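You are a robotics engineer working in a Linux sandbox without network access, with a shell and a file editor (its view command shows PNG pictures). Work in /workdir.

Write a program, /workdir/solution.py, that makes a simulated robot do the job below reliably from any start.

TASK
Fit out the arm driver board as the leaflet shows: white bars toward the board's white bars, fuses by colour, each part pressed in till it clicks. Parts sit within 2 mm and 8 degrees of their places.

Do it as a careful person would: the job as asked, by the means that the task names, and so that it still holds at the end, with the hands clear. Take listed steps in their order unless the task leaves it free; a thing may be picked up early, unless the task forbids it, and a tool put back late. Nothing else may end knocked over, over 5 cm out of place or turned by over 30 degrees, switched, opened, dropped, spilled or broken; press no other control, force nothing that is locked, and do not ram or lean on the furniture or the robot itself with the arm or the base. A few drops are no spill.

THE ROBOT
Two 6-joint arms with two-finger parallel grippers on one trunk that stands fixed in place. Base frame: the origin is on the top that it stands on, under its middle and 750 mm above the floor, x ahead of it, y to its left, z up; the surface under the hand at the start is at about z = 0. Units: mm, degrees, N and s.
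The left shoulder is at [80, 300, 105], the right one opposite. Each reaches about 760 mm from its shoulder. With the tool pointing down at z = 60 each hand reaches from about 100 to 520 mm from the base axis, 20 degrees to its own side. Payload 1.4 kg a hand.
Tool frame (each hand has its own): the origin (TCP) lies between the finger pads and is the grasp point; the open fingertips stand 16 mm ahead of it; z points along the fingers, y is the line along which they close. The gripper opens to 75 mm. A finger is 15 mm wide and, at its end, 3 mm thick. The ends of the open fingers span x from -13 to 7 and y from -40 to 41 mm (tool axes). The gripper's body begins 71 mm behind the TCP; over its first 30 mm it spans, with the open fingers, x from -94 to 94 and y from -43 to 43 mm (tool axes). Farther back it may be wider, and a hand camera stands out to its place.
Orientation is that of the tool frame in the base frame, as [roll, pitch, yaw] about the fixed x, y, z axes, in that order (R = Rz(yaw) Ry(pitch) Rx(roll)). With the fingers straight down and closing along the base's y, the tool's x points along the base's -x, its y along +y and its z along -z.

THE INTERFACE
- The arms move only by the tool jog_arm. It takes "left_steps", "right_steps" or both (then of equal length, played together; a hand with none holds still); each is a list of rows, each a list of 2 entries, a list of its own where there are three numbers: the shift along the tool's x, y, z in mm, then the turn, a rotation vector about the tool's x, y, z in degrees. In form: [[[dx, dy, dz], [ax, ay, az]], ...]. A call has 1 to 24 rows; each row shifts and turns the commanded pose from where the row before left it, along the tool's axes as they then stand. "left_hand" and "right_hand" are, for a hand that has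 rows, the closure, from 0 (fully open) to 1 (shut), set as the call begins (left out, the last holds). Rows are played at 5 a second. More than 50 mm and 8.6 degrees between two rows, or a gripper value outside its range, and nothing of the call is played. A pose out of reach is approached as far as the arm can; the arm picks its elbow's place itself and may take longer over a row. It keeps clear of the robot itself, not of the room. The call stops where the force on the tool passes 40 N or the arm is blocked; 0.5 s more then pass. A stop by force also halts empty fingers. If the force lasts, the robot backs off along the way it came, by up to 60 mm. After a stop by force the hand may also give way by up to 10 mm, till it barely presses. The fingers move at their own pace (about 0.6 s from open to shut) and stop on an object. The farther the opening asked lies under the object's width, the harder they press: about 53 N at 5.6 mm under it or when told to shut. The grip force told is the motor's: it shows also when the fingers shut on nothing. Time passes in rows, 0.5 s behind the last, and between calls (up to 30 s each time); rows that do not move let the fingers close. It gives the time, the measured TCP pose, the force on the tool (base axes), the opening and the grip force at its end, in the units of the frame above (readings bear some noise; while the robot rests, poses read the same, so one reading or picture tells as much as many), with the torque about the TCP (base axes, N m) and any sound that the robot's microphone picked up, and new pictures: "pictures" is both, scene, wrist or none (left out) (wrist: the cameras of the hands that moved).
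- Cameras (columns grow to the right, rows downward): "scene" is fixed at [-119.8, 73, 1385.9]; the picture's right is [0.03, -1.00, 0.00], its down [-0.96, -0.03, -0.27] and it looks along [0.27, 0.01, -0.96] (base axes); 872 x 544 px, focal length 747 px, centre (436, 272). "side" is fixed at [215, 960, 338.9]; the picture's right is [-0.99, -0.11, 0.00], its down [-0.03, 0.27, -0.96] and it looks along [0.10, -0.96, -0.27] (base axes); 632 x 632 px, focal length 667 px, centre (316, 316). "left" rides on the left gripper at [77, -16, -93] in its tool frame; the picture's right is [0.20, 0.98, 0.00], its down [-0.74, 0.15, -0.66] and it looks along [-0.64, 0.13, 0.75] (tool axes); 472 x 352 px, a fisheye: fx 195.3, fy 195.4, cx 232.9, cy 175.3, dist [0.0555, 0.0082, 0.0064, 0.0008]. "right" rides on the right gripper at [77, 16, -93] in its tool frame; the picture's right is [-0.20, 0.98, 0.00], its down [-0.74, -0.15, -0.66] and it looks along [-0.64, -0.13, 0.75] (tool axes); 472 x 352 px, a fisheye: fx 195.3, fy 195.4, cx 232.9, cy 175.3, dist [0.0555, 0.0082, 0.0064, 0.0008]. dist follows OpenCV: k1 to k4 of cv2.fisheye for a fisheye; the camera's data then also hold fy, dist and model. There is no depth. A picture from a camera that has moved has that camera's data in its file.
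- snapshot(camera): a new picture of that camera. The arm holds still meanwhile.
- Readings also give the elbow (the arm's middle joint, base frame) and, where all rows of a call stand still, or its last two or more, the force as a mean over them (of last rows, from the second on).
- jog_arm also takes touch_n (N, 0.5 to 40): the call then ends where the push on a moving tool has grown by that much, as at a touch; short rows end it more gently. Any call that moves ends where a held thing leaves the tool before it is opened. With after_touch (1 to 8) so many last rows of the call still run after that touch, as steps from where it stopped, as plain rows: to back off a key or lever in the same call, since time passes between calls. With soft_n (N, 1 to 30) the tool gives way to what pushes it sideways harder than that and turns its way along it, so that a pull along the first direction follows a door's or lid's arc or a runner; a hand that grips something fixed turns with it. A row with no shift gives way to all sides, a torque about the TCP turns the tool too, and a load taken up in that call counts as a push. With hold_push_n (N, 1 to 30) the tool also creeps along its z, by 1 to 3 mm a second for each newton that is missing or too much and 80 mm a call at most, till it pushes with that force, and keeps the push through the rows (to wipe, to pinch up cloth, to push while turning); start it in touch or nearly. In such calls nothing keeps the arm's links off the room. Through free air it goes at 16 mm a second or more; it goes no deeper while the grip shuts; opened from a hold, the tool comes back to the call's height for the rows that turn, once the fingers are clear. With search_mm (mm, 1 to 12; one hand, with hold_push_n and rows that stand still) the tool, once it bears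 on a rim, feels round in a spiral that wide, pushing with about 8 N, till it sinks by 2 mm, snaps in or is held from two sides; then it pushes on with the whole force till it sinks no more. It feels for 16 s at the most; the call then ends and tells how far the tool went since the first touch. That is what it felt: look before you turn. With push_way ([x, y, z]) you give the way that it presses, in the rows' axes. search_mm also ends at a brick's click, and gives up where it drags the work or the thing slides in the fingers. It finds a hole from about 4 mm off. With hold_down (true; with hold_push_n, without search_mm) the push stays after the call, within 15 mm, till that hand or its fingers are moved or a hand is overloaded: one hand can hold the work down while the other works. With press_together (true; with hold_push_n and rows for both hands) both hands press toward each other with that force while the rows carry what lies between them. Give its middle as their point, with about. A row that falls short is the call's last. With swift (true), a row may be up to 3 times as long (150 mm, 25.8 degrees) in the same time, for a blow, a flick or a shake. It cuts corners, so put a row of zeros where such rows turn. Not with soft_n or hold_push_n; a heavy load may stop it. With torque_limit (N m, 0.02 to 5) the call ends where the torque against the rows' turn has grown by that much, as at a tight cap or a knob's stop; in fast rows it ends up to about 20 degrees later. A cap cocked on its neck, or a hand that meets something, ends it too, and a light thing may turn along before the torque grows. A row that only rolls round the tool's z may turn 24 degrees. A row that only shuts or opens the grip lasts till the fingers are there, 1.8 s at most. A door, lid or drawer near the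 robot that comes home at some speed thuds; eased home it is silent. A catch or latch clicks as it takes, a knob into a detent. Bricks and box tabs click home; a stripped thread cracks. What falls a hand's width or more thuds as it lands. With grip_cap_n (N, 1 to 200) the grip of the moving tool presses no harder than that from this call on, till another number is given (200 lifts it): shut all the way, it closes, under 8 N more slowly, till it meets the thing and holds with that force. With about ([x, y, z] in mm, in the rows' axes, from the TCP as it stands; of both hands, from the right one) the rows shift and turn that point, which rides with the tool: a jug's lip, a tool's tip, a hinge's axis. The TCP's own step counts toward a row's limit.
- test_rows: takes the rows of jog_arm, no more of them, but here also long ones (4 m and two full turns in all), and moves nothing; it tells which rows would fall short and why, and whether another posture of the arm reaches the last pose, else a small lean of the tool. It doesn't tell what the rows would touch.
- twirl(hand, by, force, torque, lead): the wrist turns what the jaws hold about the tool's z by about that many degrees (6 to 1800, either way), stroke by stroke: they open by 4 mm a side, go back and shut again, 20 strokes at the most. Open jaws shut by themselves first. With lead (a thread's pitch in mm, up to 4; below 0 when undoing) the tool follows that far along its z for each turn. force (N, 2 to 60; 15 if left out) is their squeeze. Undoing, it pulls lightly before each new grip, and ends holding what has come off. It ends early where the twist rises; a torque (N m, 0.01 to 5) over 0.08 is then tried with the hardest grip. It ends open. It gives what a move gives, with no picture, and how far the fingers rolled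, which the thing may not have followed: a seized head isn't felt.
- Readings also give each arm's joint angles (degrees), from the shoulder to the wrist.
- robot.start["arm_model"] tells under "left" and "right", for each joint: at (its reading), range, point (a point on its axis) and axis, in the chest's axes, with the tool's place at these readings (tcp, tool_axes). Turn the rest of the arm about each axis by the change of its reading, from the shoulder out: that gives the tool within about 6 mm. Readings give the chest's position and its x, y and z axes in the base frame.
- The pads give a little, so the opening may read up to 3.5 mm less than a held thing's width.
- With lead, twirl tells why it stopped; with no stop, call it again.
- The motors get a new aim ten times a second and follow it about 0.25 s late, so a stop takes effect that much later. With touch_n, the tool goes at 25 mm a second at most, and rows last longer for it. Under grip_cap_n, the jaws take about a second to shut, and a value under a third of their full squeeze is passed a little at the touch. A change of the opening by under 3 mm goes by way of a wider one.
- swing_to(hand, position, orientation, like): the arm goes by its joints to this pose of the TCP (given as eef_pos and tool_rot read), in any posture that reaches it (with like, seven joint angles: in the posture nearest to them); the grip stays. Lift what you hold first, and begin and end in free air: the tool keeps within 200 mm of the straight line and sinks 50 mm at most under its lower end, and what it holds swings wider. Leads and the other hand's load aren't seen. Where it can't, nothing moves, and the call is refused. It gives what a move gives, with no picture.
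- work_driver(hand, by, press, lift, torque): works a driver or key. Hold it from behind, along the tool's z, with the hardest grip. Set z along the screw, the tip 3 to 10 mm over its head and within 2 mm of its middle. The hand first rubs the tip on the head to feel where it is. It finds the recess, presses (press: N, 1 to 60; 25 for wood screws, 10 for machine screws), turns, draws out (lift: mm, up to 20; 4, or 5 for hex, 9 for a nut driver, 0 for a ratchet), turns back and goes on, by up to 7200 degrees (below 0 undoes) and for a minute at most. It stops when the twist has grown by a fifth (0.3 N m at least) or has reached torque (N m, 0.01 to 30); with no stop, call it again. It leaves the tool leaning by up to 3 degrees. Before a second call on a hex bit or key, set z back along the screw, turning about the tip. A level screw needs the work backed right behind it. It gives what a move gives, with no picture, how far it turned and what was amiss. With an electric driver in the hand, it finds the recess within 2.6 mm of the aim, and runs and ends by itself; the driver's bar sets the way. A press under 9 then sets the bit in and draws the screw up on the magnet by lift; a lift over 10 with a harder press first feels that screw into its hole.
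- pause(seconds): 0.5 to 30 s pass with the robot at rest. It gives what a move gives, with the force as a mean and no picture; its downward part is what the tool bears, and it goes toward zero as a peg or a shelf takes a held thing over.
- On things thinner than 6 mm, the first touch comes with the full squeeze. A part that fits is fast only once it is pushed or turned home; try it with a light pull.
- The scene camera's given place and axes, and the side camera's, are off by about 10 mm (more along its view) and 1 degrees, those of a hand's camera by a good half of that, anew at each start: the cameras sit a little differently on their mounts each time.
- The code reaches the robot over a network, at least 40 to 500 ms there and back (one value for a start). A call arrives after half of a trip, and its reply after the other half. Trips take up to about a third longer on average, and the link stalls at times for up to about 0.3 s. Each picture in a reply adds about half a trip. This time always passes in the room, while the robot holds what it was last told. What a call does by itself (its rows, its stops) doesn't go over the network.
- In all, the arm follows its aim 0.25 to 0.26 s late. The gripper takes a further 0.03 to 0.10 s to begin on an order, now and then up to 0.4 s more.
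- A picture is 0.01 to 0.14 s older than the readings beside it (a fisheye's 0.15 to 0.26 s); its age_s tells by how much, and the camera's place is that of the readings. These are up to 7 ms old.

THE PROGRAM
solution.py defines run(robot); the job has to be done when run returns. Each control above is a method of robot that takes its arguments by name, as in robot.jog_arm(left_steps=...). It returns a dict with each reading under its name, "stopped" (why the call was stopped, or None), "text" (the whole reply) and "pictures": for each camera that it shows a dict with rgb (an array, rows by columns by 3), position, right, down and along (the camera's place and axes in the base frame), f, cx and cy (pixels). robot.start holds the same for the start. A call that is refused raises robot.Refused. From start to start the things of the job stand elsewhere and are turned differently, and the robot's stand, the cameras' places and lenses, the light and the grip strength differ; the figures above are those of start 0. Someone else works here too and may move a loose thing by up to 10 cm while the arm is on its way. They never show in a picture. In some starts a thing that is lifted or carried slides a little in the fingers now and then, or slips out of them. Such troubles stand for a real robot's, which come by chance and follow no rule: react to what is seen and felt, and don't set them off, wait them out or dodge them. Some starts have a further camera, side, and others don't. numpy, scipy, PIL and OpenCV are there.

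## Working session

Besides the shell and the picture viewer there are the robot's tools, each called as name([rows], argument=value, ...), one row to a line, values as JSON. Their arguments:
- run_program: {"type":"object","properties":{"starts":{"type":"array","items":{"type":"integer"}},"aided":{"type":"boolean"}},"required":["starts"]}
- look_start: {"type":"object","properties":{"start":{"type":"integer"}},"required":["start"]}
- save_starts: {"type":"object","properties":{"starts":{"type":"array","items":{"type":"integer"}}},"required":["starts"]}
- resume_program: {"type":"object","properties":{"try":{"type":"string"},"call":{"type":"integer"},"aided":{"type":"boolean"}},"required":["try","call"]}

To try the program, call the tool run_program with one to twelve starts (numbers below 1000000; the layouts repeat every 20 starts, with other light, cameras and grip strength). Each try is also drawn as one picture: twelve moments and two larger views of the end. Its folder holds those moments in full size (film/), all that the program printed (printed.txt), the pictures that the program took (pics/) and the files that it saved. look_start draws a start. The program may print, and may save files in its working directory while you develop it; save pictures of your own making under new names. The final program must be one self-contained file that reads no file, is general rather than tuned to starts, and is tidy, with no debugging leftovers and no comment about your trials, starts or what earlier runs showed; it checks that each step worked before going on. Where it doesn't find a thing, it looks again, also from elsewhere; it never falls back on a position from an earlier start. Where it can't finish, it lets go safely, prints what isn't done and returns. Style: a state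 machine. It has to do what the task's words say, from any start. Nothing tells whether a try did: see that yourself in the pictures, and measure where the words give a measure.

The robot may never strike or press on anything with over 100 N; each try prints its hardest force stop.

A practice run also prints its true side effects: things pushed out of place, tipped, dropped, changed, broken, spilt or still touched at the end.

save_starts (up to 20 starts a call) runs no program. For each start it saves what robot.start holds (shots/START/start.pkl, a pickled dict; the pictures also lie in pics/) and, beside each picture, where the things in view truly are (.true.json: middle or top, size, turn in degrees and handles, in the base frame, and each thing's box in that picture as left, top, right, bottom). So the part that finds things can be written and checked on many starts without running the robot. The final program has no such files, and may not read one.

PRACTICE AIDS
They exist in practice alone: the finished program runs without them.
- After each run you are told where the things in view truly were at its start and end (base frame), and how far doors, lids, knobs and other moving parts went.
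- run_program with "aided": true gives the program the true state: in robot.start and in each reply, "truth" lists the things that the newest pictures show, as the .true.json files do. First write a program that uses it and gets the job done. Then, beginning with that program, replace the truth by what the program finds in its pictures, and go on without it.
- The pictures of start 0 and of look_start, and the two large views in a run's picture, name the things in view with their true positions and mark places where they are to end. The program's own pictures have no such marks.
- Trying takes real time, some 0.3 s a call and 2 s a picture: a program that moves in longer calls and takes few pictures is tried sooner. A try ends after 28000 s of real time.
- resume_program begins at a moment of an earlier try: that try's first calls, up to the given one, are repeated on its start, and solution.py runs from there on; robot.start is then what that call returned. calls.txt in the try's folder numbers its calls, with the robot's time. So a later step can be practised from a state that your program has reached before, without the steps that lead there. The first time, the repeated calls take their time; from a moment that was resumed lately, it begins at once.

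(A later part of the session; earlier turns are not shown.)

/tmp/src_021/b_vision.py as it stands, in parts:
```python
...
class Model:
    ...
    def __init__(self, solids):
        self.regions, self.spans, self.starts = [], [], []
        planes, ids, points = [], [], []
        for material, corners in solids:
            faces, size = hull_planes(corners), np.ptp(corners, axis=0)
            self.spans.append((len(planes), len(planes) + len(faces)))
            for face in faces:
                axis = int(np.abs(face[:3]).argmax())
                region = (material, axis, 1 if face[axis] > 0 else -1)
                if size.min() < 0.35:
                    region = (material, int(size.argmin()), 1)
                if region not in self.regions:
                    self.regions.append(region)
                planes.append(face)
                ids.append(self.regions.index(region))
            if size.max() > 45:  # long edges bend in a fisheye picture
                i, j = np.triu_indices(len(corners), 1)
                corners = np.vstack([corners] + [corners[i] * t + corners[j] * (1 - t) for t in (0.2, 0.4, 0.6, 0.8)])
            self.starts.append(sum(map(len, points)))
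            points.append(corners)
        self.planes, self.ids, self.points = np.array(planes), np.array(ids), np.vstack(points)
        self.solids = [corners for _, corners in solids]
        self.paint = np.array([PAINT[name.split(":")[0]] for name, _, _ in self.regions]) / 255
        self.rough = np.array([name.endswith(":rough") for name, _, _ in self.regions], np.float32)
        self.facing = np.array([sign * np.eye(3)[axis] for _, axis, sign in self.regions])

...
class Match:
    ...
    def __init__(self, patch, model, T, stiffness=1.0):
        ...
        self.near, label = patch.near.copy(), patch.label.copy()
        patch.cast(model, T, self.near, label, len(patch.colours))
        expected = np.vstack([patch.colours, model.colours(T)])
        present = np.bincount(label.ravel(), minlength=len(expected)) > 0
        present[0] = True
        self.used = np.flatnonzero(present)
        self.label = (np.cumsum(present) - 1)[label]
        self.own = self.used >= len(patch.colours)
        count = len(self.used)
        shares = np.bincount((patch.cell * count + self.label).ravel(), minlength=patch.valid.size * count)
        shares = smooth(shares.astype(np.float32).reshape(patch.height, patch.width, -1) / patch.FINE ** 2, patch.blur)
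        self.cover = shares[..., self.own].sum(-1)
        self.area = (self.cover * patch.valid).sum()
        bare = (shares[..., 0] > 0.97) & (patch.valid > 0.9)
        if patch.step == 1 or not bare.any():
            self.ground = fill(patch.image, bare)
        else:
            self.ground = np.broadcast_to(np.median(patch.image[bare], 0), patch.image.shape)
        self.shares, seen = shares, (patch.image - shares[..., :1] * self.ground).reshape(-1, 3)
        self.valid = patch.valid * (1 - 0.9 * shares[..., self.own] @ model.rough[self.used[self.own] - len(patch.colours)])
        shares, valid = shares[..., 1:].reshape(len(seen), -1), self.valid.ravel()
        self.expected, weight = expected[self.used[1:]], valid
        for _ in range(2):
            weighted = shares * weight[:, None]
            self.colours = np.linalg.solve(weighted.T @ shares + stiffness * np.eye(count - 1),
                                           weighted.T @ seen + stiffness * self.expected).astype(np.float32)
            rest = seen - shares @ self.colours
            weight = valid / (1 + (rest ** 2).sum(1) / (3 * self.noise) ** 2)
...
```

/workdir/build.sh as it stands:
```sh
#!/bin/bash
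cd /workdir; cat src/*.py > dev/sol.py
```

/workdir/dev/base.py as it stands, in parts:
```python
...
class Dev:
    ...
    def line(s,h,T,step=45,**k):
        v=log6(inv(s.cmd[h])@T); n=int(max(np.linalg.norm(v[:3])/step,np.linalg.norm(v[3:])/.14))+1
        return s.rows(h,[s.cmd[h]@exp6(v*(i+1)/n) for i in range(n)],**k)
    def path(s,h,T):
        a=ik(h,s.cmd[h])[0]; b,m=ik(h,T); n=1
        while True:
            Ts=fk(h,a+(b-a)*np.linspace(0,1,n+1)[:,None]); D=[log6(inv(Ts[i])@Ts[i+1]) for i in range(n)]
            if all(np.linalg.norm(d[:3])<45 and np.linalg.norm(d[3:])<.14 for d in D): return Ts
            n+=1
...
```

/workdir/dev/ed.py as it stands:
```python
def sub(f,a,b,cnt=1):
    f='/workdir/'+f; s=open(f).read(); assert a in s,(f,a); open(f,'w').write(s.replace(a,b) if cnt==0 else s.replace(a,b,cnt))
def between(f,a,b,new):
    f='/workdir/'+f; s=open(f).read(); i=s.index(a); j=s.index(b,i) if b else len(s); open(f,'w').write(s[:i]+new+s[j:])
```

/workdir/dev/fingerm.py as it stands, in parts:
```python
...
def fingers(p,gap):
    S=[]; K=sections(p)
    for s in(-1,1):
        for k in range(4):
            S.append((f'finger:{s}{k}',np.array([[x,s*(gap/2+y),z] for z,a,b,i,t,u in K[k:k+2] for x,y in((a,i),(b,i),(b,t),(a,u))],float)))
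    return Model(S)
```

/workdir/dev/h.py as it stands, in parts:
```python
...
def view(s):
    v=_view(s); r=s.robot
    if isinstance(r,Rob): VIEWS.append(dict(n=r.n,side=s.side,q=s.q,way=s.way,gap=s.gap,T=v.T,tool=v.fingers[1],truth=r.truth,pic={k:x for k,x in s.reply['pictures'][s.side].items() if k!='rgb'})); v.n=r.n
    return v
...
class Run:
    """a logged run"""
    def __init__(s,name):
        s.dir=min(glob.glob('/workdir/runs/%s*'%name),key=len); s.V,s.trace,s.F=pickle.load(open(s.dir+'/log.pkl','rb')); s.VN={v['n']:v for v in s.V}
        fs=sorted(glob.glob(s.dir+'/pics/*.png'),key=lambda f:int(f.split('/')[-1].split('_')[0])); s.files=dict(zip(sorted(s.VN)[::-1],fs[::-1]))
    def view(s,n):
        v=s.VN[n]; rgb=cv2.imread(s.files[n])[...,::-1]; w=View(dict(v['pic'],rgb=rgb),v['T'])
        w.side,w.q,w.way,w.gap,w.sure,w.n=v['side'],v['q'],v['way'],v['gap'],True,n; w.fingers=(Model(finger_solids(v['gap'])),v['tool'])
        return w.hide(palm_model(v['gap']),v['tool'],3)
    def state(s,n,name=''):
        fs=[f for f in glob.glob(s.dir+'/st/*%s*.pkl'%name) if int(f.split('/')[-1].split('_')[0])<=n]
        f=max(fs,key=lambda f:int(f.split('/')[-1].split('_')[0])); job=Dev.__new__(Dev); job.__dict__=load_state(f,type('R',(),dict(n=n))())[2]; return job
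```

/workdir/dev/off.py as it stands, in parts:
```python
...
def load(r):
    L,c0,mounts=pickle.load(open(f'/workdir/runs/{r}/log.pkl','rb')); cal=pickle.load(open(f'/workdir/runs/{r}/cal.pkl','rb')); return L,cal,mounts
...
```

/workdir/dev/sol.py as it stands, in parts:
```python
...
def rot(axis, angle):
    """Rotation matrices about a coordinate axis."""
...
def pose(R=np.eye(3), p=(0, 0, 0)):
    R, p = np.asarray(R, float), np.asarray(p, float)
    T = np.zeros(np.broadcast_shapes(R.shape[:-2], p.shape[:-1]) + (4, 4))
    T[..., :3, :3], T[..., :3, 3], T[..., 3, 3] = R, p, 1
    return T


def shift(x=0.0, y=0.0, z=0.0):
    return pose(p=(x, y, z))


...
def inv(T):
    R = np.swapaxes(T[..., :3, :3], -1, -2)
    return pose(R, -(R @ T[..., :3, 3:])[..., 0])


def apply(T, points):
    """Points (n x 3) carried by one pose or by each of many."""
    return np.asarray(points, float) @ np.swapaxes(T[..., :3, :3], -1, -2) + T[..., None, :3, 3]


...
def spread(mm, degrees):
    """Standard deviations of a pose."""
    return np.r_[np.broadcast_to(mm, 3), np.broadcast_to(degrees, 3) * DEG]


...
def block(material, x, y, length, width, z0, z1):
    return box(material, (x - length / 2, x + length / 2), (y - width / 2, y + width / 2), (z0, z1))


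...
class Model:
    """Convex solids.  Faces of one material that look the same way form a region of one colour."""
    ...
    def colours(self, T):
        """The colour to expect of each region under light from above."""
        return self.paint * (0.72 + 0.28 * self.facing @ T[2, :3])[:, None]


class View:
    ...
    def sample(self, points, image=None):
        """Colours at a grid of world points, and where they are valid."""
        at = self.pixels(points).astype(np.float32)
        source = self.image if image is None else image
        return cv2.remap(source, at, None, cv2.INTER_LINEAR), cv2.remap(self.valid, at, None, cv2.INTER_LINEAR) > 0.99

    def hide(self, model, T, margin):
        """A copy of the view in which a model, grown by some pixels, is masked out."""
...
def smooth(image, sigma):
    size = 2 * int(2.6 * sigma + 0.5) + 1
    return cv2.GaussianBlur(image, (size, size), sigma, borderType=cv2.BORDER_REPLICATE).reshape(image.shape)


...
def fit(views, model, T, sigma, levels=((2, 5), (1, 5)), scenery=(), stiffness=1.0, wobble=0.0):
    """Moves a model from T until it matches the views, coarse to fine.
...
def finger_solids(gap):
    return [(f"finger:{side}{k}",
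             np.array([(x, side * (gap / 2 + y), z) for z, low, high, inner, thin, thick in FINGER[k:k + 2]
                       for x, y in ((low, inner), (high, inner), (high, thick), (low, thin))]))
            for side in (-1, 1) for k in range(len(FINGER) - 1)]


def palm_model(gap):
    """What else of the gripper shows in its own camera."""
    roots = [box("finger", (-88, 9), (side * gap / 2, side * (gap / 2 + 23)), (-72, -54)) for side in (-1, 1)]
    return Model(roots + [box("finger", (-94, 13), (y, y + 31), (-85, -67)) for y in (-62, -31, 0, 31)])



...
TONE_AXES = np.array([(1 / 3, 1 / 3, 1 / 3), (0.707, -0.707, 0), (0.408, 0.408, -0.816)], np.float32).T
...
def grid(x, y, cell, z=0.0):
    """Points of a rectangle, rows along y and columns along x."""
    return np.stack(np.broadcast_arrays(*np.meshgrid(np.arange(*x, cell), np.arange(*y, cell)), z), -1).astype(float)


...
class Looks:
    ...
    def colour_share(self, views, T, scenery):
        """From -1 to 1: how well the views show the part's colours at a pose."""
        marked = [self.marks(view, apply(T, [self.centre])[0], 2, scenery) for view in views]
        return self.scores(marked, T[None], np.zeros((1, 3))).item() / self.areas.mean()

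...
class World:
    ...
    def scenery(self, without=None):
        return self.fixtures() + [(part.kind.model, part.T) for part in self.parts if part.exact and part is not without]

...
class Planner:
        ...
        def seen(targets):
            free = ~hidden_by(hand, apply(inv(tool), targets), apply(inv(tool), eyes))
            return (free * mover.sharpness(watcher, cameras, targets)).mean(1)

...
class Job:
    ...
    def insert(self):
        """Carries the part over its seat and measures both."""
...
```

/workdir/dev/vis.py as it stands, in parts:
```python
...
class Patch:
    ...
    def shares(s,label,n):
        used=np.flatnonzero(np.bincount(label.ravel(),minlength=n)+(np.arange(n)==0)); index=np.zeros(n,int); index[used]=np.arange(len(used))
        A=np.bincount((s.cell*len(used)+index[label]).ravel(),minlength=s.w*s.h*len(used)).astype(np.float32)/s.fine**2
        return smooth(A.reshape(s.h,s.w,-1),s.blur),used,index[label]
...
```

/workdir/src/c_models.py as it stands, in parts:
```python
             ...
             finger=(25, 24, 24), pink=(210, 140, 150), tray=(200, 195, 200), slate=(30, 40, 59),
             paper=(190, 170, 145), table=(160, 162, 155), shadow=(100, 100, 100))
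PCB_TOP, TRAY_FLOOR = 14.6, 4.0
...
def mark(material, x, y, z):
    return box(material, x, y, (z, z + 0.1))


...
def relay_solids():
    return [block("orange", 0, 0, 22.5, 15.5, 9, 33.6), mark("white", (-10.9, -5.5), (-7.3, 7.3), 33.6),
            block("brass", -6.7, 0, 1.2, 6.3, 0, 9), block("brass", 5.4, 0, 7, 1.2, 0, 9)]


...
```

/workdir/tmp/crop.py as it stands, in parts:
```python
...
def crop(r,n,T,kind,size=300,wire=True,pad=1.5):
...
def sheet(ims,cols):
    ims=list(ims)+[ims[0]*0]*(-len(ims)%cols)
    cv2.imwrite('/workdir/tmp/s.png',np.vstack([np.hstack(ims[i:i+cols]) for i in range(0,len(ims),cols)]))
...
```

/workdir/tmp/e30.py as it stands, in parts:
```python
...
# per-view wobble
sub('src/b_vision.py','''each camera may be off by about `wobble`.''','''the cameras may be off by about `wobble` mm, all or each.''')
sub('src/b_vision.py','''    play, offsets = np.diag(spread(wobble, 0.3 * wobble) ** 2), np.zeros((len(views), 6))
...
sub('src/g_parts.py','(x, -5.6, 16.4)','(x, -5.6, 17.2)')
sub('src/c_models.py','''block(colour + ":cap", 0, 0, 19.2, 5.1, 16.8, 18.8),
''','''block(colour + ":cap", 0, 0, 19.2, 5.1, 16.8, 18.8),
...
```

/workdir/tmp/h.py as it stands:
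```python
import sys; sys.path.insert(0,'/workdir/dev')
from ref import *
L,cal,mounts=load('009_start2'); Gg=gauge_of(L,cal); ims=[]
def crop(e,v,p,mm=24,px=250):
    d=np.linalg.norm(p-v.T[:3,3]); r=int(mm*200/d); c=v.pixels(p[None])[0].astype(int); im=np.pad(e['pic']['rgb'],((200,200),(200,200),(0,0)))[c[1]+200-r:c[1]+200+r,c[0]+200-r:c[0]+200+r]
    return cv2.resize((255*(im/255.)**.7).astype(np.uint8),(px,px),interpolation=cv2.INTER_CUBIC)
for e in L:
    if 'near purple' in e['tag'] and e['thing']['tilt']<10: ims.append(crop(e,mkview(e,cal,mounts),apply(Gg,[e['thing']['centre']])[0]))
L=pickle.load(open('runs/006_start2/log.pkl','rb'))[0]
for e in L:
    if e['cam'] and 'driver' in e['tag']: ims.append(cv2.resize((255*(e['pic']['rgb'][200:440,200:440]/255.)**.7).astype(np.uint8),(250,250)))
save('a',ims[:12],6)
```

```bash
cd /workdir; PYTHONPATH=dev python3 - <<'E'
from ed import *
sub('src/c_models.py','''            block("brass", -6.7, 0, 1.2, 6.3, 0, 9), block("brass", 5.4, 0, 7, 1.2, 0, 9)]''','''            block("steel:narrow", -6.7, 0, 1.2, 6.3, 0, 9), block("steel", 5.4, 0, 7, 1.2, 0, 9)]''')
E
./build.sh; python3 - <<'E'
import sys; sys.path.insert(0,'/workdir/dev'); sys.path.insert(0,'/workdir/tmp')
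from crop import *
import pickle
E=pickle.load(open('tmp/eps.pkl','rb')); R={}
ims=[]
for kind in ('display','processor','driver','plug','relay'):
    es=[e for e in E if e['kind']==kind and e['end']=='release' and e['run'].startswith('022')]
    for e in es[::max(1,len(es)//4)][:4]:
        r=R.setdefault(e['run'],Run(e['run'])); n,tag,T=e['views'][0]
        ims.append(crop(r,n,T,KINDS[kind],wire=0,size=250,pad=1.25))
sheet(ims,5)
E
```

```text
(no output)
```

View /workdir/tmp/s.png

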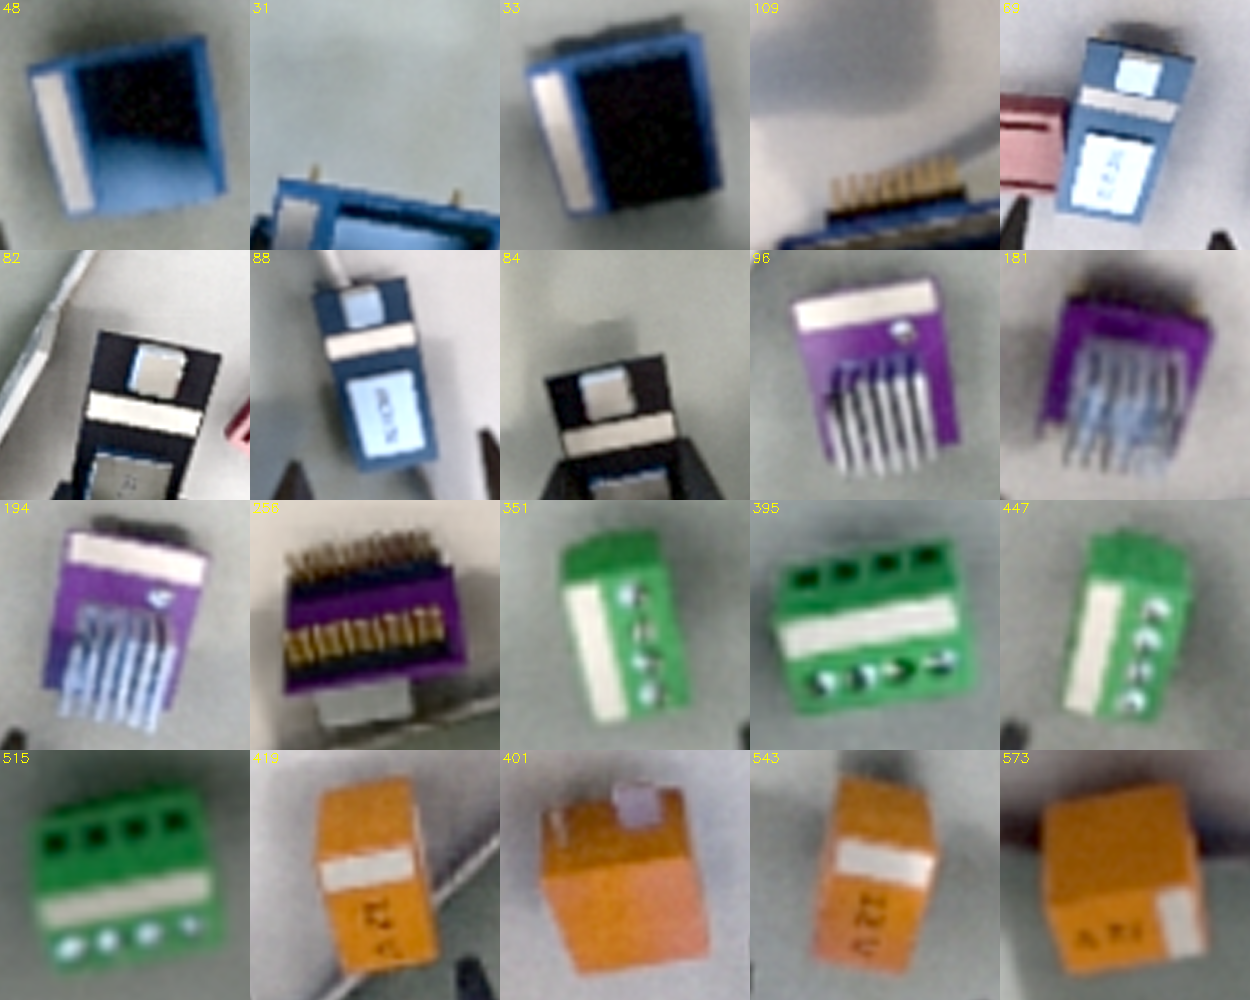

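```bash
cd /workdir; ls runs/022_start15/pics | head -5; ls runs/022_start15/pics | wc -l; PYTHONPATH=dev python3 - <<'E'
from ed import *
sub('dev/h.py',"s.files=dict(zip(sorted(s.VN)[::-1],fs[::-1]))","shot=[t[0] for t in s.trace if t[2].get('pictures','none')!='none']; s.files=dict(zip(shot[::-1],fs[::-1])); s.extra=len(fs)-len(shot)")
E
python3 - <<'E'
import sys; sys.path.insert(0,'/workdir/dev')
from h import *
for name in '021_start1 021_start12 021_start4 021_start6 021_start8 022_start13 022_start14 022_start15 022_start21 022_start3 022_start5 022_start7 022_start9'.split():
    r=Run(name); print(name,r.extra,len(r.VN),len(r.files), sum(v['side'] not in r.files[n].split('/')[-1] for n,v in r.VN.items() if n in r.files))
E
```

```text
000_left.json
000_left.png
000_right.json
000_right.png
000_scene.json
606
021_start1 4 50 50 0
021_start12 4 265 265 0
021_start4 4 212 212 0
021_start6 4 109 108 0
021_start8 4 271 270 0
022_start13 4 264 263 0
022_start14 4 212 211 0
022_start15 4 299 299 0
022_start21 4 253 252 0
022_start3 4 254 253 0
022_start5 4 268 267 0
022_start7 4 305 305 0
022_start9 4 195 194 0
```

```bash
cd /workdir; cat > tmp/v1.py <<'E'
"""fits of all variants in single views of right episodes; keeps the images needed for scoring"""
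import sys; sys.path.insert(0,'dev')
from h import *
E=pickle.load(open('tmp/eps.pkl','rb')); part=int(sys.argv[1]); out=[]; runs=sorted({e['run'] for e in E})[part::2]
def variants(kind):
    V=[np.eye(4)]+list(kind.flips)
    if kind.name=='relay':
        q=shift(*kind.core)@pose(rot(1,np.pi/2))@shift(*-kind.core); V+=[q@v for v in V]
    return V
for name in runs:
    r=Run(name)
    for ei,e in enumerate(E):
        if e['run']!=name or 'fuse' in e['kind'] or not e['views']: continue
        kind=KINDS[e['kind']]; held=None; job=r.state(e['decide'],'decide'); seen=Counter()
        for n,tag,T in e['views']:
            v=r.view(n); sc=[v.fingers]
            if tag=='held': held=inv(v.fingers[1])@T; gap=v.gap
            if tag=='hover': sc=[*job.world.scenery(job.part),v.fingers]
            if tag=='offered': sc.append((Model(finger_solids(gap)),T@inv(held))); v=v.hide(palm_model(gap),T@inv(held),6)
            if tag=='held' and np.linalg.norm(inv(v.fingers[1])@T[:,3])>70: continue
            seen[tag,v.side]+=1
            if seen[tag,v.side]>2: continue
            rows=[]
            for V in variants(kind):
                f=fit([v],kind.model,T@V,spread(2,3),((2,2),(1,5)),sc,stiffness=2); m=f.matches[0]
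                painted=m.shares[...,1:]@m.expected.astype(np.float32)+m.shares[...,:1]*m.ground
                lines=smooth(np.abs(np.gradient(m.shares[...,m.own],axis=(0,1))).sum((0,3)),1)
                rows.append(dict(ex=f.explained,ag=f.agreement,col=kind.looks.colour_share([v],f.T,sc),T=f.T,scale=np.linalg.norm(v.T[:3,3]-T[:3,3])/v.focal[0],
                    im=[x.astype(np.float16) for x in (m.patch.image,painted,m.rest,lines,m.valid,m.patch.valid)],areas=m.areas[m.own[1:]],got=m.colours[m.own[1:]],want=m.expected[m.own[1:]]))
            out.append(dict(ep=ei,run=name,kind=kind.name,end=e['end'],n=n,tag=tag,rows=rows))
    print(name,len(out),flush=True)
pickle.dump(out,open('tmp/v1_%d.pkl'%part,'wb'))
E
export OMP_NUM_THREADS=1 OPENBLAS_NUM_THREADS=1; (time python3 tmp/v1.py 0) > tmp/o0.txt 2>&1 & python3 tmp/v1.py 1 > tmp/o1.txt 2>&1; wait; tail -n 5 tmp/o0.txt tmp/o1.txt; ls -la tmp/v1_*
```

```text
==> tmp/o0.txt <==
022_start9 215

real	0m42.308s
user	0m40.084s
sys	0m0.812s

==> tmp/o1.txt <==
021_start6 62
022_start13 112
022_start15 153
022_start3 186
022_start7 242
-rw-r--r-- 1 agent agent  86069326 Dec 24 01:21 tmp/v1_0.pkl
-rw-r--r-- 1 agent agent 106770576 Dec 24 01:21 tmp/v1_1.pkl
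```

```bash
cd /workdir; cat > tmp/v2.py <<'E'
import sys; sys.path.insert(0,'dev')
from h import *
D=pickle.load(open('tmp/v1_0.pkl','rb'))+pickle.load(open('tmp/v1_1.pkl','rb'))
def det(im,valid,s=2): return (im-smooth(im*valid,s)/(smooth(valid,s)+1e-4))*valid
def feats(row):
    I,P,R,L,V,PV=[x.astype(np.float32) for x in row['im']]; pv=PV[...,None]; w=np.minimum(L/0.3,1)*V**2; o={}
    o['ex']=row['ex']; o['ag']=row['ag']; o['col']=row['col']; o['ex*ag']=row['ex']*max(row['ag'],0)
    for nm,f,c in (('lin',lambda x:x,0.04),('log',lambda x:np.log(np.maximum(x,0)+0.1),0.1),('ton',lambda x:(np.log(np.maximum(x,0)+0.1)@TONE_AXES)*np.float32((1,1.5,1.5)),0.07)):
        d,s=det(f(P),pv),det(f(I),pv)
        for k in (1,2):
            dd,ss=[x/np.sqrt((x**2).sum(-1,keepdims=True)+(k*c)**2) for x in (d,s)]
            a,b,e=[(w*(x*y).sum(-1)).sum()*row['scale'] for x,y in ((dd,ss),(dd,dd),(ss,ss))]
            o['%s%d_ag'%(nm,k)]=a/np.sqrt(b*e+1e-9); o['%s%d_llr'%(nm,k)]=a-0.5*b; o['%s%d_l3'%(nm,k)]=a-0.33*b
    return o
for d in D:
    d['f']=[feats(r) for r in d['rows']]
    for r in d['rows']: del r['im']
pickle.dump(D,open('tmp/v2.pkl','wb'))
G=[d for d in D if d['end']=='release']
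print(len(G))
for k in G[0]['f'][0]:
    m=np.array([d['f'][0][k]-max(f[k] for f in d['f'][1:]) for d in G]); kinds=np.array([d['kind'] for d in G])
    print('%10s med %.2f  wrong %d  worst/med %s'%(k,np.median(m),(m<0).sum(),(np.sort(m)[:4]/np.median(m))),{kk:int((m[kinds==kk]<0).sum()) for kk in sorted(set(kinds))})
E
python3 tmp/v2.py
```

```text
330
        ex med 373.18  wrong 13  worst/med [-0.38 -0.37 -0.34 -0.23] {np.str_('display'): 1, np.str_('driver'): 0, np.str_('plug'): 1, np.str_('processor'): 0, np.str_('relay'): 11}
        ag med 0.28  wrong 30  worst/med [-1.17 -1.09 -1.07 -0.68] {np.str_('display'): 0, np.str_('driver'): 2, np.str_('plug'): 5, np.str_('processor'): 1, np.str_('relay'): 22}
       col med 0.06  wrong 76  worst/med [-2.22 -1.88 -1.84 -1.71] {np.str_('display'): 4, np.str_('driver'): 15, np.str_('plug'): 24, np.str_('processor'): 4, np.str_('relay'): 29}
     ex*ag med 360.99  wrong 20  worst/med [-0.45 -0.44 -0.35 -0.26] {np.str_('display'): 0, np.str_('driver'): 1, np.str_('plug'): 1, np.str_('processor'): 0, np.str_('relay'): 18}
   lin1_ag med 0.24  wrong 22  worst/med [-1.28 -0.99 -0.64 -0.6 ] {np.str_('display'): 0, np.str_('driver'): 2, np.str_('plug'): 4, np.str_('processor'): 0, np.str_('relay'): 16}
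  lin1_llr med 129.37  wrong 25  worst/med [-0.89 -0.81 -0.65 -0.54] {np.str_('display'): 0, np.str_('driver'): 1, np.str_('plug'): 6, np.str_('processor'): 0, np.str_('relay'): 18}
   lin1_l3 med 148.31  wrong 20  worst/med [-0.7  -0.66 -0.46 -0.46] {np.str_('display'): 0, np.str_('driver'): 1, np.str_('plug'): 3, np.str_('processor'): 0, np.str_('relay'): 16}
   lin2_ag med 0.26  wrong 22  worst/med [-1.14 -1.01 -0.81 -0.56] {np.str_('display'): 0, np.str_('driver'): 2, np.str_('plug'): 4, np.str_('processor'): 0, np.str_('relay'): 16}
  lin2_llr med 93.46  wrong 32  worst/med [-0.94 -0.84 -0.83 -0.62] {np.str_('display'): 0, np.str_('driver'): 1, np.str_('plug'): 11, np.str_('processor'): 0, np.str_('relay'): 20}
   lin2_l3 med 111.23  wrong 25  worst/med [-0.65 -0.62 -0.55 -0.43] {np.str_('display'): 0, np.str_('driver'): 1, np.str_('plug'): 5, np.str_('processor'): 0, np.str_('relay'): 19}
   log1_ag med 0.22  wrong 21  worst/med [-1.31 -1.25 -0.91 -0.6 ] {np.str_('display'): 0, np.str_('driver'): 2, np.str_('plug'): 4, np.str_('processor'): 0, np.str_('relay'): 15}
  log1_llr med 120.39  wrong 24  worst/med [-0.92 -0.88 -0.7  -0.64] {np.str_('display'): 0, np.str_('driver'): 1, np.str_('plug'): 4, np.str_('processor'): 0, np.str_('relay'): 19}
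   log1_l3 med 139.09  wrong 20  worst/med [-0.76 -0.71 -0.6  -0.35] {np.str_('display'): 0, np.str_('driver'): 1, np.str_('plug'): 3, np.str_('processor'): 0, np.str_('relay'): 16}
   log2_ag med 0.24  wrong 22  worst/med [-1.2  -1.17 -0.82 -0.59] {np.str_('display'): 0, np.str_('driver'): 1, np.str_('plug'): 4, np.str_('processor'): 0, np.str_('relay'): 17}
  log2_llr med 87.19  wrong 25  worst/med [-0.91 -0.82 -0.74 -0.7 ] {np.str_('display'): 0, np.str_('driver'): 1, np.str_('plug'): 5, np.str_('processor'): 0, np.str_('relay'): 19}
   log2_l3 med 99.88  wrong 21  worst/med [-0.76 -0.67 -0.61 -0.46] {np.str_('display'): 0, np.str_('driver'): 1, np.str_('plug'): 3, np.str_('processor'): 0, np.str_('relay'): 17}
   ton1_ag med 0.22  wrong 9  worst/med [-1.15 -1.06 -0.8  -0.63] {np.str_('display'): 0, np.str_('driver'): 0, np.str_('plug'): 0, np.str_('processor'): 0, np.str_('relay'): 9}
  ton1_llr med 125.74  wrong 11  worst/med [-0.89 -0.74 -0.69 -0.51] {np.str_('display'): 0, np.str_('driver'): 0, np.str_('plug'): 1, np.str_('processor'): 0, np.str_('relay'): 10}
   ton1_l3 med 144.20  wrong 10  worst/med [-0.72 -0.59 -0.58 -0.33] {np.str_('display'): 0, np.str_('driver'): 0, np.str_('plug'): 0, np.str_('processor'): 0, np.str_('relay'): 10}
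   ton2_ag med 0.22  wrong 10  worst/med [-1.17 -1.03 -0.78 -0.62] {np.str_('display'): 0, np.str_('driver'): 0, np.str_('plug'): 0, np.str_('processor'): 0, np.str_('relay'): 10}
  ton2_llr med 94.53  wrong 12  worst/med [-0.92 -0.73 -0.72 -0.45] {np.str_('display'): 0, np.str_('driver'): 0, np.str_('plug'): 2, np.str_('processor'): 0, np.str_('relay'): 10}
   ton2_l3 med 106.61  wrong 10  worst/med [-0.74 -0.6  -0.57 -0.31] {np.str_('display'): 0, np.str_('driver'): 0, np.str_('plug'): 0, np.str_('processor'): 0, np.str_('relay'): 10}
```

```bash
cd /workdir; cat > tmp/v3.py <<'E'
import sys; sys.path.insert(0,'dev'); sys.path.insert(0,'tmp')
from crop import *
D=pickle.load(open('tmp/v2.pkl','rb')); ims=[]; R={}
for d in D:
    ex=np.array([f['ex'] for f in d['f']]); t=np.array([f['ton1_l3'] for f in d['f']])
    if d['end']=='release' and (ex.argmax() or t.argmax()):
        print(d['run'],d['ep'],d['kind'],d['n'],d['tag'],'ex',ex.round(),'t',t.round())
        r=R.setdefault(d['run'],Run(d['run']))
        ims+=[crop(r,d['n'],d['rows'][i]['T'],KINDS[d['kind']],200,w) for i,w in ((0,0),(0,1),(t.argmax() or ex.argmax(),1))]
sheet(ims,6)
E
python3 tmp/v3.py
```

```text
021_start8 55 relay 571 hover ex [454. 466. 439. 367. 414. 451. 408. 407.] t [177.  48.  79.  87.  98.  76.  96. 106.]
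021_start8 55 relay 577 held ex [242. 305. 299. 233. 372. 314. 314. 379.] t [ 20.  29.  19.   4. 100.  87.  88. 105.]
021_start8 55 relay 578 held ex [184. 187. 172. 124. 213. 169. 179. 200.] t [ -4. -50. -44. -64.  17.  10.   9.  18.]
022_start21 126 relay 513 held ex [526. 227. 215. 510. 528. 507. 520. 524.] t [81. 38. 14. 40. 69. 54. 70. 67.]
022_start21 126 relay 514 held ex [472. 288. 311. 451. 377. 456. 464. 390.] t [ 37. -23.  -6.  52.  52.  31.  53.  18.]
022_start5 167 relay 561 held ex [240. 100.  59. 203. 123.  60.  64. 169.] t [ 47.  49.   8.  22.  23. -20.  -1.   1.]
022_start5 168 relay 582 held ex [247.   1. -11. 170.  84. 105.  28.  99.] t [ 38.  30. -17.  49.  -8. -36. -25. -64.]
022_start5 168 relay 584 held ex [322. 192. 206. 317. 296. 200. 159. 330.] t [119.  81.  42.  75. 105.  18.  52.  75.]
021_start12 19 relay 611 hover ex [335. 412. 419. 271. 367. 366. 358. 386.] t [ -9. -23. -34. -16. -12.   7.   4.  13.]
021_start12 19 relay 616 held ex [306. 291. 291. 214. 200. 195. 275. 202.] t [-27. -30. -42. -30.   9.  -5.  20.  19.]
021_start12 19 relay 617 held ex [355. 347. 329. 244. 229. 254. 333. 241.] t [46. 36.  7. 17. 39. 40. 43. 51.]
022_start15 107 plug 360 held ex [224. 138. 157. 231.] t [ 61.  14.  16. -22.]
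022_start15 109 relay 401 hover ex [404. 411. 400. 306. 393. 363. 353. 378.] t [178.  58.  50. 102.  98. 103.  99. 110.]
022_start15 109 relay 406 held ex [299. 392. 403. 250. 397. 440. 425. 396.] t [-15.  25.   2.  -2.  69.  83.  88.  70.]
022_start15 109 relay 407 held ex [388. 511. 504. 346. 453. 514. 485. 462.] t [ 8. 22. 11. 27. 74. 93. 90. 73.]
022_start7 170 display 117 held ex [630. 101.  80. 654.] t [ 300. -106.  -31.   49.]
022_start7 185 relay 505 held ex [171.  13.  45. 209. 158.  89.  71. 155.] t [ 82.  60.  26.  44.  25.  27.  19. -41.]
022_start7 185 relay 507 held ex [198. 118. 103. 235. 166. 125.  51. 243.] t [76. 27. 12.  7. 24. 19. -8. 30.]
```

View /workdir/tmp/s.png

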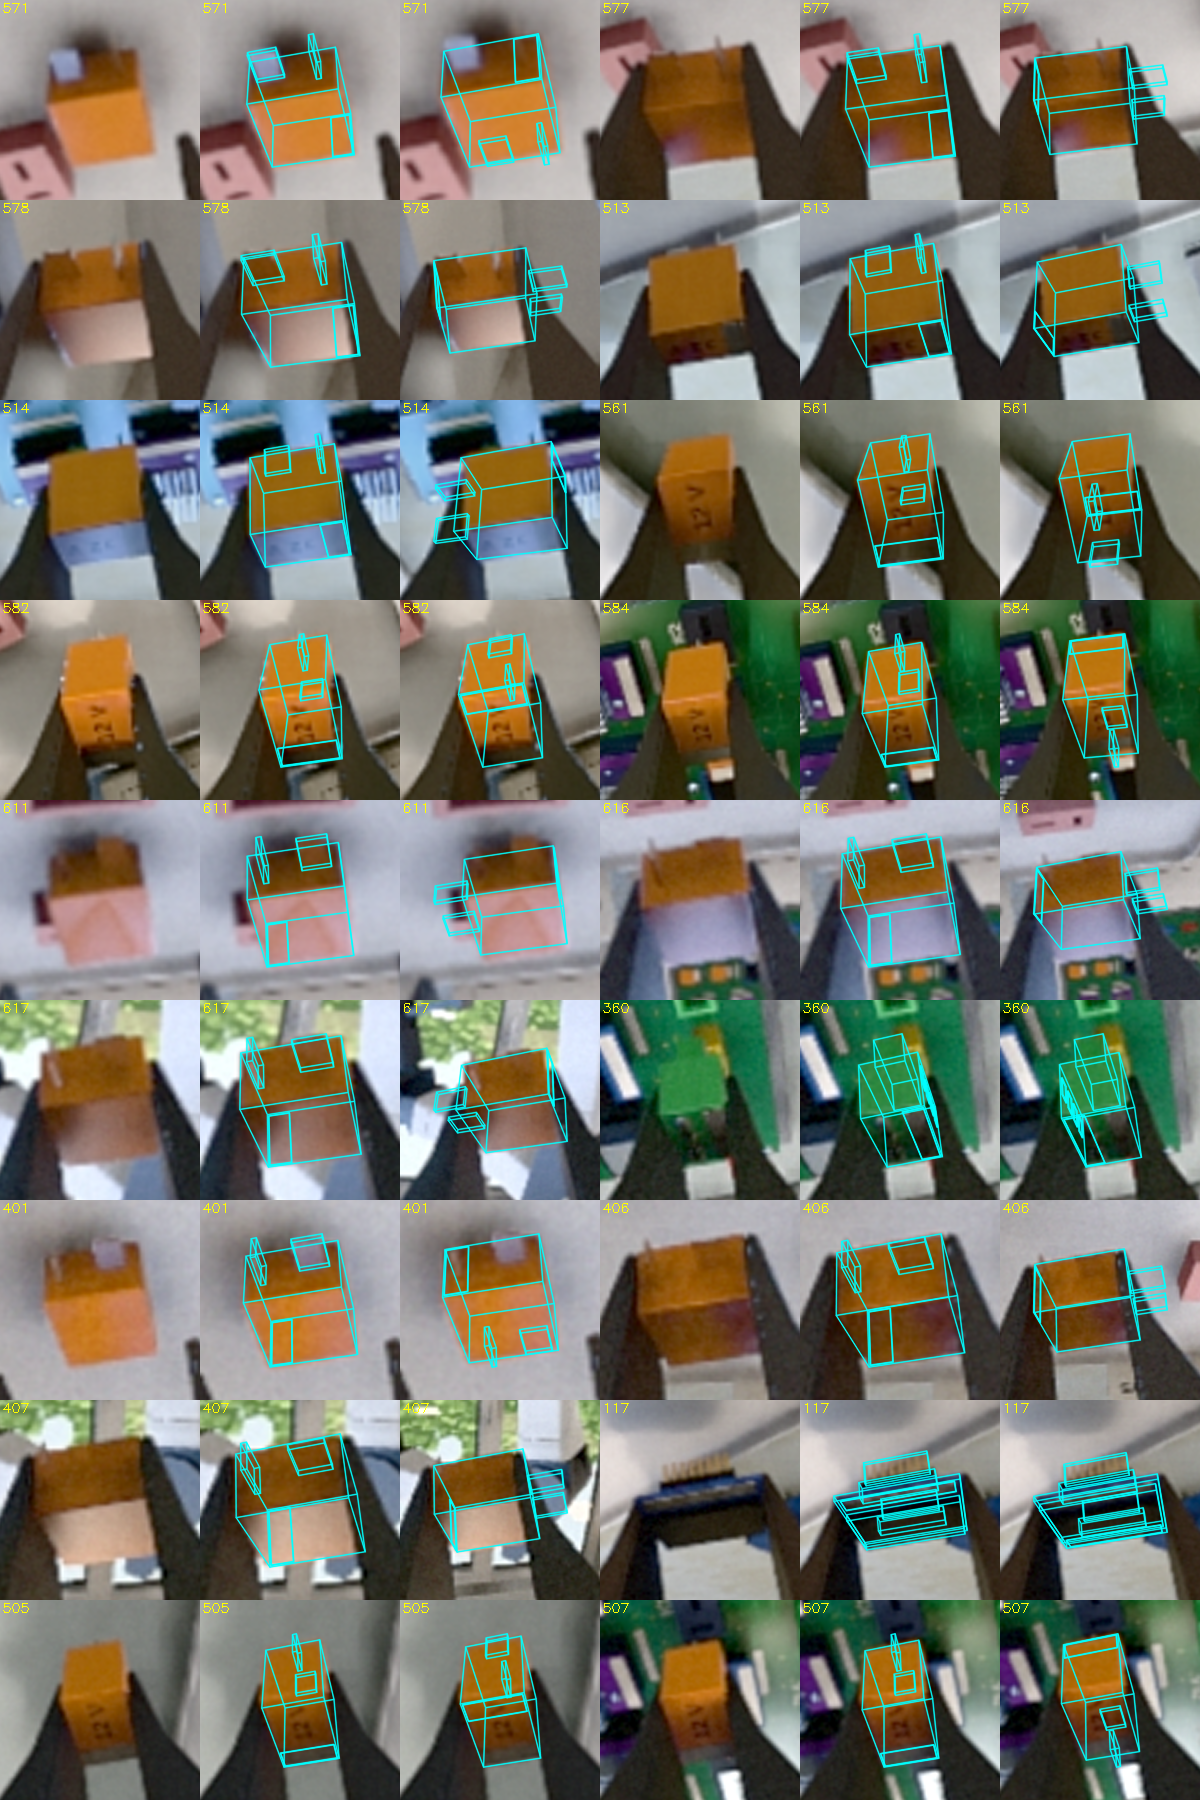

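```bash
cd /workdir; cat > tmp/v4.py <<'E'
import sys; sys.path.insert(0,'dev'); sys.path.insert(0,'tmp')
from crop import *
D=pickle.load(open('tmp/v2.pkl','rb')); R={}; ims=[]
for d in D:
    if d['end']=='release' and d['kind']=='relay':
        r=R.setdefault(d['run'],Run(d['run'])); T=d['rows'][0]['T']; v=r.view(d['n']); e=apply(inv(T),[v.T[:3,3]])[0]-(0,0,33.6)
        if e[2]/np.linalg.norm(e)>0.6 and d['tag']!='held':
            ims.append(v.sample(apply(T,grid((-14,14),(-10,10),0.05,33.6)))[0])
print(len(ims)); m=np.mean(ims,0); m=(np.clip(m,0,1)*255).astype(np.uint8)[...,::-1].copy()
print(m[200,300],m[200,240],m[80,300],m[200,120])
for x in range(-14,14,2): cv2.line(m,((x+14)*20,0),((x+14)*20,400 if x==0 else 12),(255,255,0))
for y in range(-10,10,2): cv2.line(m,(0,(y+10)*20),(560 if y==0 else 12,(y+10)*20),(255,255,0))
cv2.imwrite('tmp/s.png',m)
E
python3 tmp/v4.py
```

```text
14
[ 37  90 162] [ 32  87 163] [ 37 102 187] [183 188 195]
```

View /workdir/tmp/s.png

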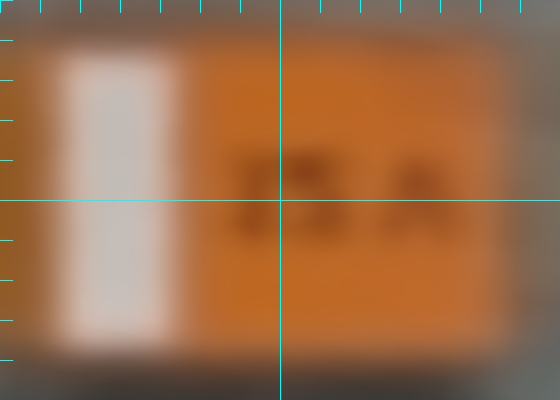

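```bash
cd /workdir; PYTHONPATH=dev python3 - <<'E'
from ed import *
f='src/c_models.py'
sub(f,'''            block("steel:narrow", -6.7, 0, 1.2, 6.3, 0, 9), block("steel", 5.4, 0, 7, 1.2, 0, 9)]''','''            *(mark("print", x, (-2.2, 2.2), 33.6) for x in ((-2.4, 3.4), (5.2, 8.8))),
            block("steel:mirror", -6.7, 0, 1.2, 6.3, 0, 9), block("steel:wide:mirror", 5.4, 0, 7, 1.2, 0, 9)]''')
sub(f,'''shadow=(100, 100, 100))''','''shadow=(100, 100, 100), print=(165, 85, 30))''')
f='src/b_vision.py'
sub(f,'''        self.rough = np.array([name.endswith(":rough") for name, _, _ in self.regions], np.float32)
''','''        self.rough, self.mirror = (np.array([name.endswith(finish) for name, _, _ in self.regions])
                                   for finish in (":rough", ":mirror"))
''')
sub(f,'''model.rough[self.used[self.own] - len(patch.colours)])''','''model.rough[self.regions])''')
sub(f,'''        count = len(self.used)
''','''        self.regions, count = self.used[self.own] - len(patch.colours), len(self.used)
''')
E
./build.sh; PYTHONPATH=dev python3 - <<'E'
from ed import *
sub('tmp/v1.py',"                lines=","""                ex2=m.expected.copy(); k=np.flatnonzero(m.own[1:])[kind.model.mirror[m.regions]]; ex2[k]=m.colours[k]
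                p2=m.shares[...,1:]@ex2.astype(np.float32)+m.shares[...,:1]*m.ground
                lines=""")
sub('tmp/v1.py',"m.valid,m.patch.valid)]","m.valid,m.patch.valid,p2)]")
sub('tmp/v2.py',"I,P,R,L,V,PV=","I,P,R,L,V,PV,P2=")
between('tmp/v2.py',"    for nm,f,c in","    return o","""    for nm,P,g,c in (('a',P,1.5,0.07),('m',P2,1.5,0.07),('m2',P2,2.5,0.1),('m3',P2,1.5,0.04),('m4',P2,4,0.15)):
        f=lambda x:(np.log(np.maximum(x,0)+0.1)@TONE_AXES)*np.float32((1,g,g))
        d,s=det(f(P),pv),det(f(I),pv)
        dd,ss=[x/np.sqrt((x**2).sum(-1,keepdims=True)+c**2) for x in (d,s)]
        a,b,e=[(w*(x*y).sum(-1)).sum()*row['scale'] for x,y in ((dd,ss),(dd,dd),(ss,ss))]
        o[nm+'_ag']=a/np.sqrt(b*e+1e-9); o[nm+'_l3']=a-0.33*b; o[nm+'_l2']=a-0.2*b; o[nm+'_S']=row['ex']+2*(a-0.33*b); o[nm+'_S4']=row['ex']+4*(a-0.33*b)
""")
sub('tmp/v2.py',"{kk:int(","{kk[:3]:int(")
E
grep -n "return o" tmp/v2.py; export OMP_NUM_THREADS=1 OPENBLAS_NUM_THREADS=1; python3 tmp/v1.py 0 > tmp/o0.txt 2>&1 & python3 tmp/v1.py 1 > tmp/o1.txt 2>&1; wait; tail -n 2 tmp/o0.txt; python3 tmp/v2.py
```

```text
14:    return o
022_start5 184
022_start9 215
330
        ex med 373.18  wrong 14  worst/med [-0.38 -0.37 -0.34 -0.3 ] {'dis': 1, 'dri': 0, 'plu': 1, 'pro': 0, 'rel': 12}
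        ag med 0.28  wrong 30  worst/med [-1.17 -1.09 -1.07 -0.71] {'dis': 0, 'dri': 2, 'plu': 5, 'pro': 1, 'rel': 22}
       col med 0.06  wrong 76  worst/med [-2.22 -1.88 -1.84 -1.71] {'dis': 4, 'dri': 15, 'plu': 24, 'pro': 4, 'rel': 29}
     ex*ag med 363.80  wrong 20  worst/med [-0.44 -0.43 -0.34 -0.24] {'dis': 0, 'dri': 1, 'plu': 1, 'pro': 0, 'rel': 18}
      a_ag med 0.22  wrong 9  worst/med [-1.16 -1.07 -0.8  -0.63] {'dis': 0, 'dri': 0, 'plu': 0, 'pro': 0, 'rel': 9}
      a_l3 med 145.12  wrong 9  worst/med [-0.71 -0.59 -0.58 -0.33] {'dis': 0, 'dri': 0, 'plu': 0, 'pro': 0, 'rel': 9}
      a_l2 med 158.90  wrong 8  worst/med [-0.61 -0.52 -0.5  -0.26] {'dis': 0, 'dri': 0, 'plu': 0, 'pro': 0, 'rel': 8}
       a_S med 670.22  wrong 7  worst/med [-0.5  -0.46 -0.44 -0.13] {'dis': 0, 'dri': 0, 'plu': 0, 'pro': 0, 'rel': 7}
      a_S4 med 970.14  wrong 7  worst/med [-0.56 -0.49 -0.48 -0.16] {'dis': 0, 'dri': 0, 'plu': 0, 'pro': 0, 'rel': 7}
      m_ag med 0.22  wrong 7  worst/med [-0.41 -0.38 -0.27 -0.2 ] {'dis': 0, 'dri': 0, 'plu': 0, 'pro': 0, 'rel': 7}
      m_l3 med 144.58  wrong 5  worst/med [-0.24 -0.19 -0.19 -0.1 ] {'dis': 0, 'dri': 0, 'plu': 0, 'pro': 0, 'rel': 5}
      m_l2 med 158.78  wrong 5  worst/med [-0.18 -0.14 -0.14 -0.12] {'dis': 0, 'dri': 0, 'plu': 0, 'pro': 0, 'rel': 5}
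       m_S med 670.22  wrong 4  worst/med [-0.29 -0.29 -0.23 -0.04] {'dis': 0, 'dri': 0, 'plu': 0, 'pro': 0, 'rel': 4}
      m_S4 med 970.14  wrong 4  worst/med [-0.25 -0.25 -0.19 -0.1 ] {'dis': 0, 'dri': 0, 'plu': 0, 'pro': 0, 'rel': 4}
     m2_ag med 0.21  wrong 6  worst/med [-0.39 -0.33 -0.31 -0.24] {'dis': 0, 'dri': 0, 'plu': 0, 'pro': 0, 'rel': 6}
     m2_l3 med 136.50  wrong 5  worst/med [-0.3  -0.18 -0.14 -0.07] {'dis': 0, 'dri': 0, 'plu': 0, 'pro': 0, 'rel': 5}
     m2_l2 med 152.03  wrong 5  worst/med [-0.22 -0.13 -0.09 -0.07] {'dis': 0, 'dri': 0, 'plu': 0, 'pro': 0, 'rel': 5}
      m2_S med 658.37  wrong 4  worst/med [-0.28 -0.27 -0.22 -0.05] {'dis': 0, 'dri': 0, 'plu': 0, 'pro': 0, 'rel': 4}
     m2_S4 med 926.75  wrong 4  worst/med [-0.25 -0.23 -0.17 -0.12] {'dis': 0, 'dri': 0, 'plu': 0, 'pro': 0, 'rel': 4}
     m3_ag med 0.22  wrong 8  worst/med [-0.47 -0.36 -0.29 -0.25] {'dis': 0, 'dri': 1, 'plu': 0, 'pro': 0, 'rel': 7}
     m3_l3 med 160.92  wrong 5  worst/med [-0.29 -0.22 -0.19 -0.13] {'dis': 0, 'dri': 0, 'plu': 0, 'pro': 0, 'rel': 5}
     m3_l2 med 179.82  wrong 5  worst/med [-0.22 -0.15 -0.14 -0.13] {'dis': 0, 'dri': 0, 'plu': 0, 'pro': 0, 'rel': 5}
      m3_S med 709.83  wrong 4  worst/med [-0.29 -0.28 -0.24 -0.07] {'dis': 0, 'dri': 0, 'plu': 0, 'pro': 0, 'rel': 4}
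     m3_S4 med 1049.54  wrong 4  worst/med [-0.26 -0.24 -0.2  -0.14] {'dis': 0, 'dri': 0, 'plu': 0, 'pro': 0, 'rel': 4}
     m4_ag med 0.21  wrong 6  worst/med [-0.37 -0.32 -0.25 -0.23] {'dis': 0, 'dri': 0, 'plu': 0, 'pro': 0, 'rel': 6}
     m4_l3 med 129.22  wrong 6  worst/med [-0.32 -0.15 -0.08 -0.07] {'dis': 0, 'dri': 0, 'plu': 0, 'pro': 0, 'rel': 6}
     m4_l2 med 142.13  wrong 6  worst/med [-0.23 -0.1  -0.04 -0.03] {'dis': 0, 'dri': 0, 'plu': 0, 'pro': 0, 'rel': 6}
      m4_S med 641.92  wrong 4  worst/med [-0.27 -0.25 -0.21 -0.05] {'dis': 0, 'dri': 0, 'plu': 0, 'pro': 0, 'rel': 4}
     m4_S4 med 889.39  wrong 4  worst/med [-0.23 -0.2  -0.16 -0.12] {'dis': 0, 'dri': 0, 'plu': 0, 'pro': 0, 'rel': 4}
```

```bash
cd /workdir; grep -n "mirror\|print" src/b_vision.py src/c_models.py | head; sed -n '/def edges/,/def slopes/p' src/b_vision.py | head -40
```

```text
src/b_vision.py:48:        self.rough, self.mirror = (np.array([name.endswith(finish) for name, _, _ in self.regions])
src/b_vision.py:49:                                   for finish in (":rough", ":mirror"))
src/c_models.py:9:             paper=(190, 170, 145), table=(160, 162, 155), shadow=(100, 100, 100), print=(165, 85, 30))
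src/c_models.py:95:            *(mark("print", x, (-2.2, 2.2), 33.6) for x in ((-2.4, 3.4), (5.2, 8.8))),
src/c_models.py:96:            block("steel:mirror", -6.7, 0, 1.2, 6.3, 0, 9), block("steel:wide:mirror", 5.4, 0, 7, 1.2, 0, 9)]
    def edges(self, *images):
        """A weight that is high along the model's edges, and the fine detail of the images."""
        valid = self.patch.valid[..., None]
        lines = smooth(np.abs(np.gradient(self.shares[..., self.own], axis=(0, 1))).sum((0, 3)), 1)
        details = [(image - smooth(image * valid, 2) / (smooth(valid, 2) + 1e-4)) * valid for image in images]
        return np.minimum(lines / 0.3, 1) * self.valid ** 2, *details

    def agreement(self):
        """How well the picture's edges correlate with those of the model in its paint."""
        painted = self.shares[..., 1:] @ self.expected.astype(np.float32) + self.shares[..., :1] * self.ground
        weight, drawn, seen = self.edges(painted, self.patch.image)
        both, first, second = ((weight * (a * b).sum(-1)).sum() for a, b in ((drawn, seen), (drawn, drawn), (seen, seen)))
        return both / np.sqrt(first * second + 1e-9)

    def edge_strength(self):
        """Along the model's edges, by length and contrast: what the picture has, and what the model leaves over."""
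        weight, *details = self.edges(self.patch.image, self.rest.astype(np.float32))
        view = self.patch.view
        scale = np.linalg.norm(view.T[:3, 3] - self.T[:3, 3]) / view.focal[0]
        return [scale * (weight * np.log1p((detail ** 2).sum(-1) / 0.04 ** 2)).sum() for detail in details]

    def slopes(self):
    def edges(self):
        return np.mean([match.edge_strength() for match in self.matches], 0)

    @property
    def explained(self):
        """How much of the pictures' edges the model accounts for."""
        return self.edges[0] - self.edges[1]

    @property
    def share(self):
        return self.explained / (self.edges[0] + 1e-6)


def fit(views, model, T, sigma, levels=((2, 5), (1, 5)), scenery=(), stiffness=1.0, wobble=0.0):
    """Moves a model from T until it matches the views, coarse to fine.

    Sigma tells how far it may be from T, in its own axes; the cameras may be off by about `wobble` mm, all or each.
    """
```

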